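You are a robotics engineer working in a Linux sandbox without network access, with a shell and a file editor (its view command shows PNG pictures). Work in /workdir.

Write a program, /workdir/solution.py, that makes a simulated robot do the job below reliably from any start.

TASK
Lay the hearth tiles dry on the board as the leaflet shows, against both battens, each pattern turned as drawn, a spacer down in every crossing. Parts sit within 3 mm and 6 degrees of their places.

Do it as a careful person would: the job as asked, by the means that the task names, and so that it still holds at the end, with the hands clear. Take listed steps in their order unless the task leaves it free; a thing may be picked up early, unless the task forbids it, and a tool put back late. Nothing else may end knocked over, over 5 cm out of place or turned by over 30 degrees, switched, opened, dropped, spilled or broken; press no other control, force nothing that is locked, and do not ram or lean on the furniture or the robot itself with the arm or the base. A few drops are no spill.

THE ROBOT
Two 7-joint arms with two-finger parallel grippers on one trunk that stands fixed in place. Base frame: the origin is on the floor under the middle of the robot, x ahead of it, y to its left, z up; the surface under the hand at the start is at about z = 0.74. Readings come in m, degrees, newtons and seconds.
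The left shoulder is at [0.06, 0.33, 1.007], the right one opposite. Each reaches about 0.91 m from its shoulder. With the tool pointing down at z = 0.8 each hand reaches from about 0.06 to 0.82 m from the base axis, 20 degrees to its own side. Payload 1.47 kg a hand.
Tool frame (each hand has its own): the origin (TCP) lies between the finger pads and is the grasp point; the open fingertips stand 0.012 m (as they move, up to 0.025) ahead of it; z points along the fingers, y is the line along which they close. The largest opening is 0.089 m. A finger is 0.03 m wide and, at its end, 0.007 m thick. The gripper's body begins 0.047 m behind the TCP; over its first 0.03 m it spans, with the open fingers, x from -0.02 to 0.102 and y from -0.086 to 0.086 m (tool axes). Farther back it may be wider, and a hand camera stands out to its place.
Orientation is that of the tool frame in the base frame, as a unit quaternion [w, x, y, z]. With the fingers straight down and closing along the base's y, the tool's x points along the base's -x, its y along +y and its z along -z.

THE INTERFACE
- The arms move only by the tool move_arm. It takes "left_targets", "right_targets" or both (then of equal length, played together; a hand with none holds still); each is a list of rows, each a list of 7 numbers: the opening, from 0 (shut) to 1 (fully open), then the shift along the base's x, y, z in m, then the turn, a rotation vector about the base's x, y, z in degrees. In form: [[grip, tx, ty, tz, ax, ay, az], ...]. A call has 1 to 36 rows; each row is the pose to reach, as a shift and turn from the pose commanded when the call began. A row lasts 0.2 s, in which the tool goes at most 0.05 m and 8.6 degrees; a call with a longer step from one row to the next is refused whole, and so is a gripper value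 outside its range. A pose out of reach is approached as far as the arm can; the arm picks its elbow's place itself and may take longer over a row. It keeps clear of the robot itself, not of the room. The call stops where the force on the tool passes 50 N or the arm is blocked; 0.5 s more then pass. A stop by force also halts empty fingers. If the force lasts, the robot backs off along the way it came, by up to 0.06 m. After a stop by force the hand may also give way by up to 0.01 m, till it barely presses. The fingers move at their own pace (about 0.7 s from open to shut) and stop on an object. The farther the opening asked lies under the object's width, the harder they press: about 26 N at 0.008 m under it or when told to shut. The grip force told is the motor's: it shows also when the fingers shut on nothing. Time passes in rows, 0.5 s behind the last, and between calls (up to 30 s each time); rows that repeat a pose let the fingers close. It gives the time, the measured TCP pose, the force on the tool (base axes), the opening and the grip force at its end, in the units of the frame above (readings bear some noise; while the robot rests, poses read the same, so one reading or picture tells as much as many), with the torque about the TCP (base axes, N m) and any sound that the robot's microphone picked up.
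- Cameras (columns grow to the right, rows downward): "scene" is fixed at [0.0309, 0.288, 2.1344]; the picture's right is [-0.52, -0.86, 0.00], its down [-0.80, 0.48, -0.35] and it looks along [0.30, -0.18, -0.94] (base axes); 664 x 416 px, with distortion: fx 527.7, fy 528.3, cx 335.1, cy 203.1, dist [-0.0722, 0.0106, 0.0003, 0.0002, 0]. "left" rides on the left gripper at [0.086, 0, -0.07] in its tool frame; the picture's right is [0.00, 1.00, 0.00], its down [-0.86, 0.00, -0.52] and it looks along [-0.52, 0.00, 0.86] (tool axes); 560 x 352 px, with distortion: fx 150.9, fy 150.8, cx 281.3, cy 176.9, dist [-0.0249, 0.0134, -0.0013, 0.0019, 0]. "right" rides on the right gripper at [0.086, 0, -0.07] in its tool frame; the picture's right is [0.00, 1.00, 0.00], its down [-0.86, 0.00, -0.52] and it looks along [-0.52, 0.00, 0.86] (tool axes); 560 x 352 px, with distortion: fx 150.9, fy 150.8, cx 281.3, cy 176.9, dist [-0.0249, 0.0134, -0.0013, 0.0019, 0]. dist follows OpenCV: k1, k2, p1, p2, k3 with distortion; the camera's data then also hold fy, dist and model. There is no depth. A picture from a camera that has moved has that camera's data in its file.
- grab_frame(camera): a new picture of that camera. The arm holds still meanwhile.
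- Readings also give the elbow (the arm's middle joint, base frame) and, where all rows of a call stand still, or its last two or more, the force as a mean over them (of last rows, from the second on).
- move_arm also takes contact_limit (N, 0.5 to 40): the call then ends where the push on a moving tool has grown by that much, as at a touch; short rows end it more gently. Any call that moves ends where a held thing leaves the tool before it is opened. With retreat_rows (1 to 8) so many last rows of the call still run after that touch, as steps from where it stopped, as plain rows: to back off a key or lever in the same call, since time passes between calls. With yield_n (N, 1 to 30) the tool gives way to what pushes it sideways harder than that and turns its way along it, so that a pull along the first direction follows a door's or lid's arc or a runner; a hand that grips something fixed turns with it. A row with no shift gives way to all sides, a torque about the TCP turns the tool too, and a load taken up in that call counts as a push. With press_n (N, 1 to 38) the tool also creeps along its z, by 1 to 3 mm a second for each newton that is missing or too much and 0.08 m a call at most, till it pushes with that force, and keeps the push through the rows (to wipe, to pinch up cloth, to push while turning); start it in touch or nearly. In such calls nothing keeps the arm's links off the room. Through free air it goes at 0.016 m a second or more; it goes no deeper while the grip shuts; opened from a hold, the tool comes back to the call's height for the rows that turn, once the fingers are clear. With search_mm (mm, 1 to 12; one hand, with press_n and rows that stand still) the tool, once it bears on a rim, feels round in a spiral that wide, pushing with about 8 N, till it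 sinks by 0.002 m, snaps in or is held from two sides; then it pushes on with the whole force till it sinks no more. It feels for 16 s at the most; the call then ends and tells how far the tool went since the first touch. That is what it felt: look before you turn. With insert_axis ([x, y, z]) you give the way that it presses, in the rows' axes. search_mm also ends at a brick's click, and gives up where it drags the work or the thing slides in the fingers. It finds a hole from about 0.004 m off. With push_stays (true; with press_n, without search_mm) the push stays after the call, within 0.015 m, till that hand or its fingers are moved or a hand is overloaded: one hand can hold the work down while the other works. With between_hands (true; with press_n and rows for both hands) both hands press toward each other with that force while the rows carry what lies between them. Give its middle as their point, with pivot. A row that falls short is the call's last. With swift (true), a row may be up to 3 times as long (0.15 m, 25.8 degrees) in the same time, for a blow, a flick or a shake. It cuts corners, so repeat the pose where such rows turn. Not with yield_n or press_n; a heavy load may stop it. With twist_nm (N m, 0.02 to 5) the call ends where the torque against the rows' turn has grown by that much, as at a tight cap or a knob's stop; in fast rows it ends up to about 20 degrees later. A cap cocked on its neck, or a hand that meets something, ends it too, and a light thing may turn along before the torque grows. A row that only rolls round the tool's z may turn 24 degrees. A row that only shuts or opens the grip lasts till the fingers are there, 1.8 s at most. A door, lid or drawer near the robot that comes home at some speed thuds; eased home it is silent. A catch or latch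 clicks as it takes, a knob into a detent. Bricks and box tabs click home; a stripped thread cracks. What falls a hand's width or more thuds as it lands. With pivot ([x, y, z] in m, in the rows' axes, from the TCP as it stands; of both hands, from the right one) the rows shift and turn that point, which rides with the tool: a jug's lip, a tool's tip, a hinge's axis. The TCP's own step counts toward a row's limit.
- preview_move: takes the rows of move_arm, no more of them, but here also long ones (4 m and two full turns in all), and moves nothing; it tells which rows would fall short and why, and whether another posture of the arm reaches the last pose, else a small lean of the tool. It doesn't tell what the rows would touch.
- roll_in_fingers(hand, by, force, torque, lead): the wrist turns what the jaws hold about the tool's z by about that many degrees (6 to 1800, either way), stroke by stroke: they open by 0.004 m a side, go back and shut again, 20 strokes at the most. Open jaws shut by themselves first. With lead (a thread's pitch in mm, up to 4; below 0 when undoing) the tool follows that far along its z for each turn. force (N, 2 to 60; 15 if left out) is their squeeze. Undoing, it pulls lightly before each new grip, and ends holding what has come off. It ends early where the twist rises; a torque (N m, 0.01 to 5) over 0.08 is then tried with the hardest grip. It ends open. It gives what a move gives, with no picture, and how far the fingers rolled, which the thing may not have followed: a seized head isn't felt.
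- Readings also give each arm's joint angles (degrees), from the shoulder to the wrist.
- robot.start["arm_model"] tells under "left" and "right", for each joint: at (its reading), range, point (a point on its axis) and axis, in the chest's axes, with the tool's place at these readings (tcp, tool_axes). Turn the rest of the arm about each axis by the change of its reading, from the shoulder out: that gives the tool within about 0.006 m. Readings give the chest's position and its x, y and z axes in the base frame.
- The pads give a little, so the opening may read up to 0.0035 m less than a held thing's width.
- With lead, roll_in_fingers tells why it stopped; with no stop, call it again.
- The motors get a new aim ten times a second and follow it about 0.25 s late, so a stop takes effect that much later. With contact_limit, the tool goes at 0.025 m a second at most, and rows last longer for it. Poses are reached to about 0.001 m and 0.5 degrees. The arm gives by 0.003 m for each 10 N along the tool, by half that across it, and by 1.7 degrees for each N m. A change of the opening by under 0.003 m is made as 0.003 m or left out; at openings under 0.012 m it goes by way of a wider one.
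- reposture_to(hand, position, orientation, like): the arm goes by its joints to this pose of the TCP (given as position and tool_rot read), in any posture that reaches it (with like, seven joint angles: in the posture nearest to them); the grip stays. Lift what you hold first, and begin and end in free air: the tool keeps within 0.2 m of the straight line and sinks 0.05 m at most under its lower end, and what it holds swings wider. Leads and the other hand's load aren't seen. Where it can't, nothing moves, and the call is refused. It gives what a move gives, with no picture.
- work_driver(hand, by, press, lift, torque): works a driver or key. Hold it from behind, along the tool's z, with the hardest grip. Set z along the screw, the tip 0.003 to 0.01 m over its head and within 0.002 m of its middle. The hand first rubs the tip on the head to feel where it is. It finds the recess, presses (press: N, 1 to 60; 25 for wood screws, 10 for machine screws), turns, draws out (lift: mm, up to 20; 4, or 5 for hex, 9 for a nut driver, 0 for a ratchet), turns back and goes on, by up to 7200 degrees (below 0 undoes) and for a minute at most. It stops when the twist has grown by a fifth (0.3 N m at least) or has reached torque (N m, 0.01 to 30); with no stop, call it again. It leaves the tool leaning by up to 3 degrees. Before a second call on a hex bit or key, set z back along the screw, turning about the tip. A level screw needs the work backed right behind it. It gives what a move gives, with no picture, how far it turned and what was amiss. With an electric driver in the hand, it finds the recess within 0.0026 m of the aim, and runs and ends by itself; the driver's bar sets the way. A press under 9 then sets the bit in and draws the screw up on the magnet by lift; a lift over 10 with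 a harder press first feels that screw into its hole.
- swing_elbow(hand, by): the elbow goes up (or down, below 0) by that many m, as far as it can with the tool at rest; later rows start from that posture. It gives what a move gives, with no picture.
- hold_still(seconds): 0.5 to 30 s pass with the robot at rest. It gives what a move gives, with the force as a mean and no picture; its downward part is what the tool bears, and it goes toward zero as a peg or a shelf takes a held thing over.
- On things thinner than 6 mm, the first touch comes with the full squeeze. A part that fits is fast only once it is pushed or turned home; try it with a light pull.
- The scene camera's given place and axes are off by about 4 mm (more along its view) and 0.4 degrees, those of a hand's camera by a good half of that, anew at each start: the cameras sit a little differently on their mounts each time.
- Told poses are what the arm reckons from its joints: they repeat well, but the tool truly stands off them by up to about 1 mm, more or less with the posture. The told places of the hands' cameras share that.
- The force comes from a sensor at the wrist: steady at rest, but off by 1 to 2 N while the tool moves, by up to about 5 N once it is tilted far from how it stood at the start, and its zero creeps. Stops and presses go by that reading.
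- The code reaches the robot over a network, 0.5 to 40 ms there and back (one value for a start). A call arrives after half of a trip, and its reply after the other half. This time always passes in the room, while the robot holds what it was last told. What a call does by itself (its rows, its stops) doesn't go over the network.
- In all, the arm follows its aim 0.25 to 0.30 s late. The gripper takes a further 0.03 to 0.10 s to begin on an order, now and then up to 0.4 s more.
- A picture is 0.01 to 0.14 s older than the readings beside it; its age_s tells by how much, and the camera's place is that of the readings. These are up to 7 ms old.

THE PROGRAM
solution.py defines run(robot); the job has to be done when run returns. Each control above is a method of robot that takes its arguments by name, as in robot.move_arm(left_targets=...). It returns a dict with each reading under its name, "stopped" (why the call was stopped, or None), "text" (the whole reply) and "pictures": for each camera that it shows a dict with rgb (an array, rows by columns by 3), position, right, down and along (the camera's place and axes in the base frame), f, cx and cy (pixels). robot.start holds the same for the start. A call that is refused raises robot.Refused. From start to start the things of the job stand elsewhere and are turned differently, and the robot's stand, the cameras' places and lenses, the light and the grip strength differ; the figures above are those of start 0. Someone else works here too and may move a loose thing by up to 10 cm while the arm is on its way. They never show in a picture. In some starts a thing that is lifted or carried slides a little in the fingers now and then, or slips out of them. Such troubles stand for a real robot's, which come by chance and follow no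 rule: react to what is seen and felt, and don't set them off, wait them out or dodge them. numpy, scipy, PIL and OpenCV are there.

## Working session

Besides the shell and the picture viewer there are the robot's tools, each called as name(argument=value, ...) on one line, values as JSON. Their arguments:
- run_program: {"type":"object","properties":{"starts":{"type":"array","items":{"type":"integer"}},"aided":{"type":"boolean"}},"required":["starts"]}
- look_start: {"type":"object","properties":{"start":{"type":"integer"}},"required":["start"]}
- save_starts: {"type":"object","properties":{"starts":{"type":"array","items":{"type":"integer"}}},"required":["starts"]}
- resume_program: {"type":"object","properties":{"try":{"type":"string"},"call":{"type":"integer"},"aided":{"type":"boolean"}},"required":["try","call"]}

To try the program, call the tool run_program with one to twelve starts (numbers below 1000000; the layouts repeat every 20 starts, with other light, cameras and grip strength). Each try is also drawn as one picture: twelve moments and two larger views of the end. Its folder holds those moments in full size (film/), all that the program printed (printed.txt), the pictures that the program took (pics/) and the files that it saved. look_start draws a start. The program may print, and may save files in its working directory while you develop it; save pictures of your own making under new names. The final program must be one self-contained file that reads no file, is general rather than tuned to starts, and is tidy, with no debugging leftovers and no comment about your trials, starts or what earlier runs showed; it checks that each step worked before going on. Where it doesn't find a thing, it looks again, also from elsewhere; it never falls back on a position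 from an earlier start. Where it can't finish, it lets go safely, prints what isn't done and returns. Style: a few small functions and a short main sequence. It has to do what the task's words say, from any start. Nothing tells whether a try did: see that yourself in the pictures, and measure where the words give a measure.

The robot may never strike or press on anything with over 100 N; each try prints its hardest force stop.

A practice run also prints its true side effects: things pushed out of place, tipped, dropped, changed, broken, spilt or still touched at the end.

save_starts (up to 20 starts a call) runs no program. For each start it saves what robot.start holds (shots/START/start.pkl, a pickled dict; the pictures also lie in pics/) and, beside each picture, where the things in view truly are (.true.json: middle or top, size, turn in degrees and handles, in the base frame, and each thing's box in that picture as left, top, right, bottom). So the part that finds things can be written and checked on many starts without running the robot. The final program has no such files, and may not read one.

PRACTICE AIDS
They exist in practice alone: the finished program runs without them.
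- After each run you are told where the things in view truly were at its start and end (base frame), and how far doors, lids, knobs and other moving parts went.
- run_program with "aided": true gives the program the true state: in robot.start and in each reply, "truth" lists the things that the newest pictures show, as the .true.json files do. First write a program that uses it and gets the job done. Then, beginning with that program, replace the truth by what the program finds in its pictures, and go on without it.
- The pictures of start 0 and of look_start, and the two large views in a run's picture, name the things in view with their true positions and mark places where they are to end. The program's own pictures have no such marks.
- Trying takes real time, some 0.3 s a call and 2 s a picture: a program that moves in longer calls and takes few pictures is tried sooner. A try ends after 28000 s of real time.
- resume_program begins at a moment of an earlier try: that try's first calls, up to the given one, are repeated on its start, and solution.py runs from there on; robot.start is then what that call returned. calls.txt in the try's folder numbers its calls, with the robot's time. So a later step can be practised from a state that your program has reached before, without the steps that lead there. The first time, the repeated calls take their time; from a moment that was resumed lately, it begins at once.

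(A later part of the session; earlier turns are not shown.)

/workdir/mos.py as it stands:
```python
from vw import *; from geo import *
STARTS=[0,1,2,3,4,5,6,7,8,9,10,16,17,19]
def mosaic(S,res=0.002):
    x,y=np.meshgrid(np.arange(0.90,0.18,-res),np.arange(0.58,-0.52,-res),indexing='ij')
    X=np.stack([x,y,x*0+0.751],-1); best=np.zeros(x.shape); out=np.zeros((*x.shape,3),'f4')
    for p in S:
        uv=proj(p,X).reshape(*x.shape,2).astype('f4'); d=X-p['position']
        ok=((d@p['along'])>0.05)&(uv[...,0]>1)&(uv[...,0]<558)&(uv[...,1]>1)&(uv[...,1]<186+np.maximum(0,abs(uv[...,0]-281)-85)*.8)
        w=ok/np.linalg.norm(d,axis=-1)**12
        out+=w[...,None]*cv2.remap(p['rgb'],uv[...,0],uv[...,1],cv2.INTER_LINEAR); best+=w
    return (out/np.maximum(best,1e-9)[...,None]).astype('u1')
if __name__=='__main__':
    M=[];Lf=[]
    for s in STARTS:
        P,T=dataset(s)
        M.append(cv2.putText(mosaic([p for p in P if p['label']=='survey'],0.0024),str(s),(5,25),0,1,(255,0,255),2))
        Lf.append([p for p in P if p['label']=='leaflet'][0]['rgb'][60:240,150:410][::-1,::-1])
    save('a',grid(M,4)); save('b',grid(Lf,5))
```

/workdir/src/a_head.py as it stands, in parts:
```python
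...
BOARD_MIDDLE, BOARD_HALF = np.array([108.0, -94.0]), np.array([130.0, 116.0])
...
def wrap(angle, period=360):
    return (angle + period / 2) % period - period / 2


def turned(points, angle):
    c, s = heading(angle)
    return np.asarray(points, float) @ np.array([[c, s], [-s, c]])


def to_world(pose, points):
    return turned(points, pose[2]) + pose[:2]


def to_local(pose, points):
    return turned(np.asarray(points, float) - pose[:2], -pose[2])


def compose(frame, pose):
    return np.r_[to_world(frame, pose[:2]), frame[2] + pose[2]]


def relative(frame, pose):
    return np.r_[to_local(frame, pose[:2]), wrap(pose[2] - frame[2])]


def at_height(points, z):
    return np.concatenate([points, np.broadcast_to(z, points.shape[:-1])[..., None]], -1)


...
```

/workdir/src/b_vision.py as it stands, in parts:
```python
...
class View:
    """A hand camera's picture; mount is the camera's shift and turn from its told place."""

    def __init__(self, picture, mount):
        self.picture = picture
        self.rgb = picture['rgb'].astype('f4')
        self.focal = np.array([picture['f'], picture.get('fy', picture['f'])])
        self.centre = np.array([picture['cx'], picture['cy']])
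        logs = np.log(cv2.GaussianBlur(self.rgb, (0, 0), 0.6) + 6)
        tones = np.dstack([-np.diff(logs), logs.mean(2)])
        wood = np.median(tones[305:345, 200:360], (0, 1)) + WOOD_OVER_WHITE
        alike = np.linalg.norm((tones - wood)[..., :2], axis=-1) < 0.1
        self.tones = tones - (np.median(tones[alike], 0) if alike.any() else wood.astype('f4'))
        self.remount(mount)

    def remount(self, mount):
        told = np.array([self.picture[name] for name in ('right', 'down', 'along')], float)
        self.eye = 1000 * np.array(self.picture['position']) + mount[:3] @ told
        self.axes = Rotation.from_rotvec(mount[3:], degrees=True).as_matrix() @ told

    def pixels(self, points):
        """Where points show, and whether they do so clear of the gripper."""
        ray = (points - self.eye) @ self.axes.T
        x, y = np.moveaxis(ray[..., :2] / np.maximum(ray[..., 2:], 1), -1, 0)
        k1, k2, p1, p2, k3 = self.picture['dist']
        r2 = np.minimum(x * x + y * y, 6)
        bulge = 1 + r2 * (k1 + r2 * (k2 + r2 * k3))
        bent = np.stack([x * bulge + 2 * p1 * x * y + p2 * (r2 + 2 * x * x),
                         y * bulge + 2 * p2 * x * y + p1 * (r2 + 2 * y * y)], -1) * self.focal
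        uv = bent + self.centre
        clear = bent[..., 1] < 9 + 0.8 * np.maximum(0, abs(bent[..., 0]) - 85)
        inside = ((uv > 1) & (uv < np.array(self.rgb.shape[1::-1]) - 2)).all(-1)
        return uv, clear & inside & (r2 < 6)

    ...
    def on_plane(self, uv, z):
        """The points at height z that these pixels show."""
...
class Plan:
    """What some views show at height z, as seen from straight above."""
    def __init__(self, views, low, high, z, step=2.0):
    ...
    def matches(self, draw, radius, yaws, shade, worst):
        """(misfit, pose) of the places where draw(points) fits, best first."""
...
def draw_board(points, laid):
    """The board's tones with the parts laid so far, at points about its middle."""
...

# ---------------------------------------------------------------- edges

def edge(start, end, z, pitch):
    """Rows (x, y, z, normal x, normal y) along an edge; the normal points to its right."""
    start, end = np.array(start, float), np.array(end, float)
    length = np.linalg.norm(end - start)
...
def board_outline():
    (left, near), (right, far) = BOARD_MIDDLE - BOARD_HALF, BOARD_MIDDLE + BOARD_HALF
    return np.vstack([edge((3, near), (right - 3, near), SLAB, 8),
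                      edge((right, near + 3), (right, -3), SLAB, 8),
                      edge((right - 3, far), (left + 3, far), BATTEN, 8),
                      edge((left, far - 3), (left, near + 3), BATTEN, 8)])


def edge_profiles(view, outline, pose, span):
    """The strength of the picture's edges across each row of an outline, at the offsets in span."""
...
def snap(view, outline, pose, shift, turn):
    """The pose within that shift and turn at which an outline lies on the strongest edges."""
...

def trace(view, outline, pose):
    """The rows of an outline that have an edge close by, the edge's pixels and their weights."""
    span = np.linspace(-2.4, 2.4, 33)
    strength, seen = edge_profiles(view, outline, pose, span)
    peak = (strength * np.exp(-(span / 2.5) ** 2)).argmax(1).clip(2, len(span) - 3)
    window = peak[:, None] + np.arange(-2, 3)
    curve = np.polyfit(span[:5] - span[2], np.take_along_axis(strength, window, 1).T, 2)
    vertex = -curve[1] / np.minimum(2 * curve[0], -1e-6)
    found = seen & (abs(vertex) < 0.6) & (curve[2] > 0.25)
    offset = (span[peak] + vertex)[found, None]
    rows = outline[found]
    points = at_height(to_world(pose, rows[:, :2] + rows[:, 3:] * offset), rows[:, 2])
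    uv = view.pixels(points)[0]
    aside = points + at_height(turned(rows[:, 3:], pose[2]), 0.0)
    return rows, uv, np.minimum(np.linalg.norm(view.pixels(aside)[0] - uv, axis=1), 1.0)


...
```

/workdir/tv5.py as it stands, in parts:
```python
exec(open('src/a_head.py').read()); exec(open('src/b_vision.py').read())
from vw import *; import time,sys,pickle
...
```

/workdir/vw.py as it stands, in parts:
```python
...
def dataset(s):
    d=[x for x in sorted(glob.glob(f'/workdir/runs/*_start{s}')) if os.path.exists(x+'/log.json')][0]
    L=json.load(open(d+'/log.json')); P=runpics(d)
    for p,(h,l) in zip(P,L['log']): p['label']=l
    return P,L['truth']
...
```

```bash
cd /workdir && python - <<'EOF'
s=open('src/b_vision.py').read()
a=s.index('def trace(')
s=s[:a]+'''def trace(view, outline, pose, reach):
    """The rows of an outline that have an edge within reach, the edge's pixels and their weights."""
    span = np.arange(-reach, reach + 0.1, 0.15)
    strength, seen = edge_profiles(view, outline, pose, span)
    peak = (strength * np.exp(-(span / reach) ** 2)).argmax(1).clip(2, len(span) - 3)
    window = peak[:, None] + np.arange(-2, 3)
    curve = np.polyfit(span[:5] - span[2], np.take_along_axis(strength, window, 1).T, 2)
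    vertex = -curve[1] / np.minimum(2 * curve[0], -1e-6)
    found = seen & (abs(vertex) < 0.6) & (curve[2] > 0.25)
    offset = np.where(found, span[peak] + vertex, 0)[:, None]
    points = at_height(to_world(pose, outline[:, :2] + outline[:, 3:] * offset), outline[:, 2])
    uv = view.pixels(points)[0]
    aside = view.pixels(points + at_height(turned(outline[:, 3:], pose[2]), 0.0))[0]
    return Trace(outline, uv, found * np.minimum(np.linalg.norm(aside - uv, axis=1), 1.0), seen)


def gaps(view, traced, pose, swell=0.0):
    """How far the traced edges lie off the outline at this pose, weighted."""
    rows = traced.outline
    points = to_local(pose, view.on_plane(traced.uv, rows[:, 2]))
    return (((points - rows[:, :2]) * rows[:, 3:]).sum(1) - swell) * traced.weights


def support(traced, errors):
    """The share of the visible rows that fit, along the worse of the outline's two axes."""
    fits = (traced.weights > 0) & (abs(errors) < 0.6)
    along_x = abs(traced.outline[:, 3]) > 0.5
    return min((fits & rows).sum() / max((traced.seen & rows).sum(), 4) for rows in (along_x, ~along_x))


def fit(view, outline, pose, shift, turn):
    """The pose near this one at which an outline shows, and its support."""
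    pose = snap(view, outline, pose, shift, turn)
    traced = trace(view, outline, pose, 2.4)
    best = optimize.least_squares(
        lambda d: np.r_[gaps(view, traced, pose + d[:3], d[3]), d * [0.1, 0.1, 0.1, 1.0]],
        np.zeros(4), loss='soft_l1', f_scale=0.2)
    return pose + best.x[:3], support(traced, best.fun[:-4])


def calibrate(views, board):
    """The camera's mount and the board's pose that its views agree on, and the least support."""
    def errors(guess):
        for view in views:
            view.remount(guess[:6])
        return [gaps(view, traced, guess[6:]) for view, traced in zip(views, traces)]

    guess = np.r_[np.zeros(6), board]
    for reach in (12, 6, 3, 2.4):
        traces = [trace(view, BOARD_OUTLINE, guess[6:], reach) for view in views]
        guess = optimize.least_squares(
            lambda g: np.concatenate(errors(g) + [g[:3] / 20, g[3:6] / 2]),
            guess, loss='cauchy', f_scale=reach / 8).x
    return guess[:6], guess[6:], min(map(support, traces, errors(guess)))


BOARD_OUTLINE = board_outline()
'''
s=s.replace("""    \"\"\"The rows of an outline that have an edge within reach, the edge's pixels and their weights.\"\"\"""","""    \"\"\"The pixel of the edge within reach of each row of an outline; its weight is 0 if none.\"\"\"""")
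s=s.replace("# ---------------------------------------------------------------- edges\n","# ---------------------------------------------------------------- edges\n\nTrace = namedtuple('Trace', 'outline uv weights seen')\n\n")
s=s.replace("def __init__(self, picture, mount):\n        self.picture = picture","def __init__(self, picture, mount, rise=0.0):\n        self.picture, self.rise = picture, rise")
s=s.replace("self.eye = 1000 * np.array(self.picture['position']) + mount[:3] @ told","self.eye = 1000 * np.array(self.picture['position']) - (0, 0, self.rise) + mount[:3] @ told")
s=s.replace("""        uv = bent + self.centre
        clear = bent[..., 1] < 9 + 0.8 * np.maximum(0, abs(bent[..., 0]) - 85)
        inside = ((uv > 1) & (uv < np.array(self.rgb.shape[1::-1]) - 2)).all(-1)
        return uv, clear & inside & (r2 < 6)""","""        uv, size = bent + self.centre, np.array(self.rgb.shape[1::-1])
        clear = bent[..., 1] < 9 + 0.8 * np.maximum(0, abs(bent[..., 0]) - 85)
        return uv.clip(0, size), clear & ((uv > 1) & (uv < size - 2)).all(-1) & (r2 < 6)""")
open('src/b_vision.py','w').write(s)
EOF
cat > tv3.py <<'EOF'
exec(open('src/a_head.py').read()); exec(open('src/b_vision.py').read())
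from vw import *; import time,sys
from mos import STARTS
np.set_printoptions(precision=2,suppress=True,linewidth=200)
import pickle; CAL={}
for s in STARTS:
  P,T=dataset(s)
  for cam in ('right','left'):
    t0=time.time()
    V=[View(p,np.zeros(6)) for p in P if p['label']=='survey' and p['cam']==cam]
    plan=Plan(V,(180,-400),(880,400),752,4)
    m=plan.matches(lambda p:draw_board(p,[]),190,np.arange(0,360,3),0.1,0.9)
    b=compose(m[0][1],np.r_[-BOARD_MIDDLE,0])
    C=[View(p,np.zeros(6)) for p in P if p['label']=='cal' and p['cam']==cam]
    flip=calibrate(C,compose(b,[238,-210,180]))[2]
    mount,b,e=calibrate(C,b)
    CAL[s,cam]=mount,b
    F=[fit(v,BOARD_OUTLINE,b,3,0.7) for v in C]
    G=[fit(v,BOARD_OUTLINE,compose(b,d),3,0.7)[1] for v in C for d in ([12,0,0],[0,12,0],[0,-12,0],[-22,0,0],[0,22,0])]
    per=[relative(b,f[0]) for f in F]
    c=compose(b,np.r_[BOARD_MIDDLE,0]); c[2]=wrap(c[2])
    print(s,cam[0],f'{m[0][0]:.2f} {m[1][0]:.2f}',c-np.r_[np.array(T[0]['centre'][:2])*1000,T[0]['yaw']],mount,f'sup {e:.2f} flip {flip:.2f} min {min(f[1] for f in F):.2f} false {max(G):.2f} {np.median(G):.2f}',np.std([to_world(p,BOARD_MIDDLE) for p in per],0))
pickle.dump(CAL,open('cal.pkl','wb'))
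EOF
python tv3.py
```

```text
0 r 0.03 0.08 [-0.65 -0.66  0.26] [ 0.36  0.14 -0.22 -0.06  0.19  0.01] sup 0.00 flip 0.00 min 0.00 false 0.73 0.38 [0.12 0.11]
0 l 0.03 0.07 [-1.17  0.08  0.26] [ 1.49 -1.1   2.02 -0.04 -0.23 -0.2 ] sup 0.00 flip 0.00 min 0.00 false 0.57 0.30 [0.15 0.16]
1 r 0.02 0.08 [-0.47 -1.12 -0.4 ] [ 1.94 -0.94  2.75 -0.02 -0.04  0.02] sup 0.00 flip 0.00 min 0.00 false 0.56 0.14 [0.34 0.25]
1 l 0.03 0.14 [-0.63 -1.63 -0.53] [ 2.29  0.37 -0.45 -0.18  0.07 -0.07] sup 0.00 flip 0.00 min 0.00 false 0.75 0.17 [0.11 0.11]
2 r 0.03 0.07 [-0.58 -1.09  0.31] [ 1.94  0.7  -2.26  0.11  0.04 -0.37] sup 0.00 flip 0.00 min 0.00 false 0.58 0.32 [0.21 0.15]
2 l 0.02 0.07 [-1.17 -0.67  0.4 ] [ 2.12  2.06  0.59  0.19 -0.   -0.04] sup 0.00 flip 0.00 min 0.00 false 0.54 0.09 [0.1  0.12]
3 r 0.03 0.08 [0.29 0.45 0.6 ] [ 0.83  0.3   3.28 -0.13 -0.22  0.11] sup 0.00 flip 0.00 min 0.00 false 0.67 0.27 [0.16 0.15]
3 l 0.04 0.08 [1.93 0.26 0.67] [-0.88  0.53  0.68  0.15 -0.34  0.35] sup 0.00 flip 0.00 min 0.00 false 0.72 0.35 [0.22 0.2 ]
4 r 0.03 0.06 [-0.37  0.78  0.33] [-2.11  2.07 -0.28 -0.12  0.05 -0.02] sup 0.00 flip 0.00 min 0.00 false 0.53 0.09 [0.24 0.16]
4 l 0.03 0.05 [ 0.3  -0.01  0.29] [-0.3   1.47  3.15 -0.   -0.39  0.13] sup 0.00 flip 0.00 min 0.00 false 0.69 0.14 [0.18 0.13]
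5 r 0.04 0.16 [-1.2   0.5   0.15] [ 1.42  1.24  3.05  0.08 -0.21  0.11] sup 0.00 flip 0.00 min 0.00 false 0.71 0.31 [0.31 0.06]
5 l 0.16 0.17 [-0.89 -0.15  0.13] [-0.32 -0.48  2.96  0.17  0.08  0.13] sup 0.00 flip 0.00 min 0.00 false 0.60 0.34 [0.19 0.24]
6 r 0.03 0.06 [-0.    0.42  0.06] [-0.03  1.29  2.03  0.24  0.21  0.03] sup 0.00 flip 0.00 min 0.00 false 0.62 0.37 [0.15 0.11]
6 l 0.03 0.06 [ 0.36 -0.53  0.11] [-0.32  2.52  3.51  0.02 -0.29  0.25] sup 0.00 flip 0.00 min 0.00 false 0.61 0.34 [0.12 0.15]
7 r 0.03 0.24 [-0.71  0.1   0.  ] [-0.53  0.74 -3.27 -0.18 -0.06 -0.04] sup 0.00 flip 0.00 min 0.00 false 0.57 0.19 [0.12 0.13]
7 l 0.12 0.20 [-0.83  0.45  0.04] [-0.89  0.08 -5.13 -0.06 -0.12  0.16] sup 0.00 flip 0.00 min 0.00 false 0.63 0.12 [0.21 0.19]
8 r 0.03 0.11 [-0.17 -0.25 -0.08] [ 1.25 -0.45  4.1   0.   -0.07  0.25] sup 0.00 flip 0.00 min 0.00 false 0.52 0.21 [0.19 0.15]
8 l 0.03 0.15 [-0.7   0.61  0.  ] [ 0.32  1.64 -0.11 -0.08 -0.2   0.3 ] sup 0.00 flip 0.00 min 0.00 false 0.58 0.35 [0.11 0.2 ]
9 r 0.04 0.27 [-0.86 -0.93  0.07] [ 2.64 -1.19 -2.    0.08 -0.27  0.03] sup 0.00 flip 0.00 min 0.00 false 0.54 0.23 [0.24 0.29]
9 l 0.04 0.09 [-2.01 -0.02  0.08] [ 0.76 -2.4  -1.62 -0.02  0.14  0.16] sup 0.00 flip 0.00 min 0.00 false 0.52 0.35 [0.23 0.19]
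10 r 0.04 0.08 [ 0.23  0.11 -0.18] [-2.06  0.36  4.21 -0.03 -0.23  0.18] sup 0.00 flip 0.00 min 0.00 false 0.69 0.13 [0.17 0.22]
10 l 0.04 0.05 [ 0.83  0.35 -0.42] [ 0.2   1.12  1.18 -0.29 -0.22 -0.09] sup 0.00 flip 0.00 min 0.00 false 0.56 0.11 [0.41 0.23]
16 r 0.03 0.06 [ 0.33 -0.57 -0.53] [ 2.51 -1.13 -1.71  0.19 -0.29 -0.11] sup 0.00 flip 0.00 min 0.00 false 0.56 0.15 [0.17 0.16]
16 l 0.03 0.06 [ 0.95  0.42 -0.35] [-0.42 -1.54  2.37 -0.12 -0.05  0.31] sup 0.00 flip 0.00 min 0.00 false 0.80 0.15 [0.1  0.19]
17 r 0.03 0.06 [ 0.29 -0.57 -0.46] [-0.82  0.44 -6.83  0.09 -0.35 -0.1 ] sup 0.00 flip 0.00 min 0.00 false 0.54 0.11 [0.17 0.09]
17 l 0.04 0.05 [-0.38 -1.24 -0.37] [ 2.03  0.66  5.76  0.22 -0.13  0.06] sup 0.00 flip 0.00 min 0.00 false 0.64 0.26 [0.06 0.08]
19 r 0.04 0.08 [-1.63 -0.96  0.52] [-3.22  2.34  0.21  0.07 -0.83  0.32] sup 0.00 flip 0.00 min 0.00 false 0.92 0.35 [0.6  1.14]
19 l 0.03 0.06 [29.47 -1.86  0.06] [ 1.73 -0.51  0.28 -0.12 -0.24  0.08] sup 0.00 flip 0.00 min 0.00 false 0.50 0.23 [0.14 0.16]
```

```bash
cd /workdir && python - <<'EOF'
s=open('src/b_vision.py').read()
a=s.index('def support('); b=s.index('def fit(')
s=s[:a]+'''def support(traced, errors):
    """The share of an outline's visible rows that have an edge where they should."""
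    return ((traced.weights > 0) & (abs(errors) < 0.5)).sum() / max(traced.seen.sum(), 8)


'''+s[b:]
open('src/b_vision.py','w').write(s)
EOF
python tv3.py | cut -c1-16,80-
```

```text
0 r 0.03 0.08 [-3 flip 0.38 min 0.98 false 1.00 0.67 [0.12 0.11]
0 l 0.03 0.07 [-8 flip 0.20 min 0.97 false 1.00 0.65 [0.15 0.16]
1 r 0.02 0.08 [-0 flip 0.09 min 0.95 false 1.00 0.56 [0.34 0.25]
1 l 0.03 0.14 [-4 flip 0.11 min 0.94 false 1.00 0.59 [0.11 0.11]
2 r 0.03 0.07 [-4 flip 0.19 min 0.93 false 1.00 0.62 [0.21 0.15]
2 l 0.02 0.07 [-8 flip 0.11 min 0.94 false 1.00 0.57 [0.1  0.12]
3 r 0.03 0.08 [0lip 0.06 min 0.98 false 1.00 0.62 [0.16 0.15]
3 l 0.04 0.08 [1lip 0.17 min 0.96 false 1.00 0.67 [0.22 0.2 ]
4 r 0.03 0.06 [-3 flip 0.12 min 1.00 false 1.00 0.58 [0.24 0.16]
4 l 0.03 0.05 [ 6 flip 0.03 min 0.94 false 1.00 0.58 [0.18 0.13]
5 r 0.04 0.16 [-1 flip 0.27 min 0.98 false 1.00 0.63 [0.31 0.06]
5 l 0.16 0.17 [-8 flip 0.22 min 0.96 false 1.00 0.66 [0.19 0.24]
6 r 0.03 0.06 [-2 flip 0.29 min 0.92 false 1.00 0.67 [0.15 0.11]
6 l 0.03 0.06 [ 8 flip 0.29 min 0.90 false 1.00 0.63 [0.12 0.15]
7 r 0.03 0.24 [-2 flip 0.17 min 0.94 false 1.00 0.59 [0.12 0.13]
7 l 0.12 0.20 [-7 flip 0.06 min 0.94 false 1.00 0.56 [0.21 0.19]
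8 r 0.03 0.11 [-4 flip 0.52 min 0.94 false 1.00 0.60 [0.19 0.15]
8 l 0.03 0.15 [-3 flip 0.46 min 0.86 false 1.00 0.66 [0.11 0.2 ]
9 r 0.04 0.27 [-4 flip 0.39 min 0.85 false 0.88 0.59 [0.24 0.29]
9 l 0.04 0.09 [-2 flip 0.11 min 0.94 false 1.00 0.64 [0.23 0.19]
10 r 0.04 0.08 [43 flip 0.27 min 0.97 false 0.97 0.58 [0.17 0.22]
10 l 0.04 0.05 [59 flip 0.53 min 0.96 false 1.00 0.57 [0.41 0.23]
16 r 0.03 0.06 [88 flip 0.29 min 0.95 false 1.00 0.58 [0.17 0.16]
16 l 0.03 0.06 [96 flip 0.09 min 1.00 false 1.00 0.62 [0.1  0.19]
17 r 0.03 0.06 [89 flip 0.03 min 0.94 false 1.00 0.55 [0.17 0.09]
17 l 0.04 0.05 [86 flip 0.44 min 0.86 false 1.00 0.65 [0.06 0.08]
19 r 0.04 0.08 [26 flip 0.24 min 0.69 false 0.92 0.62 [0.6  1.14]
19 l 0.03 0.06 [90 flip 0.25 min 0.90 false 1.00 0.60 [0.14 0.16]
```

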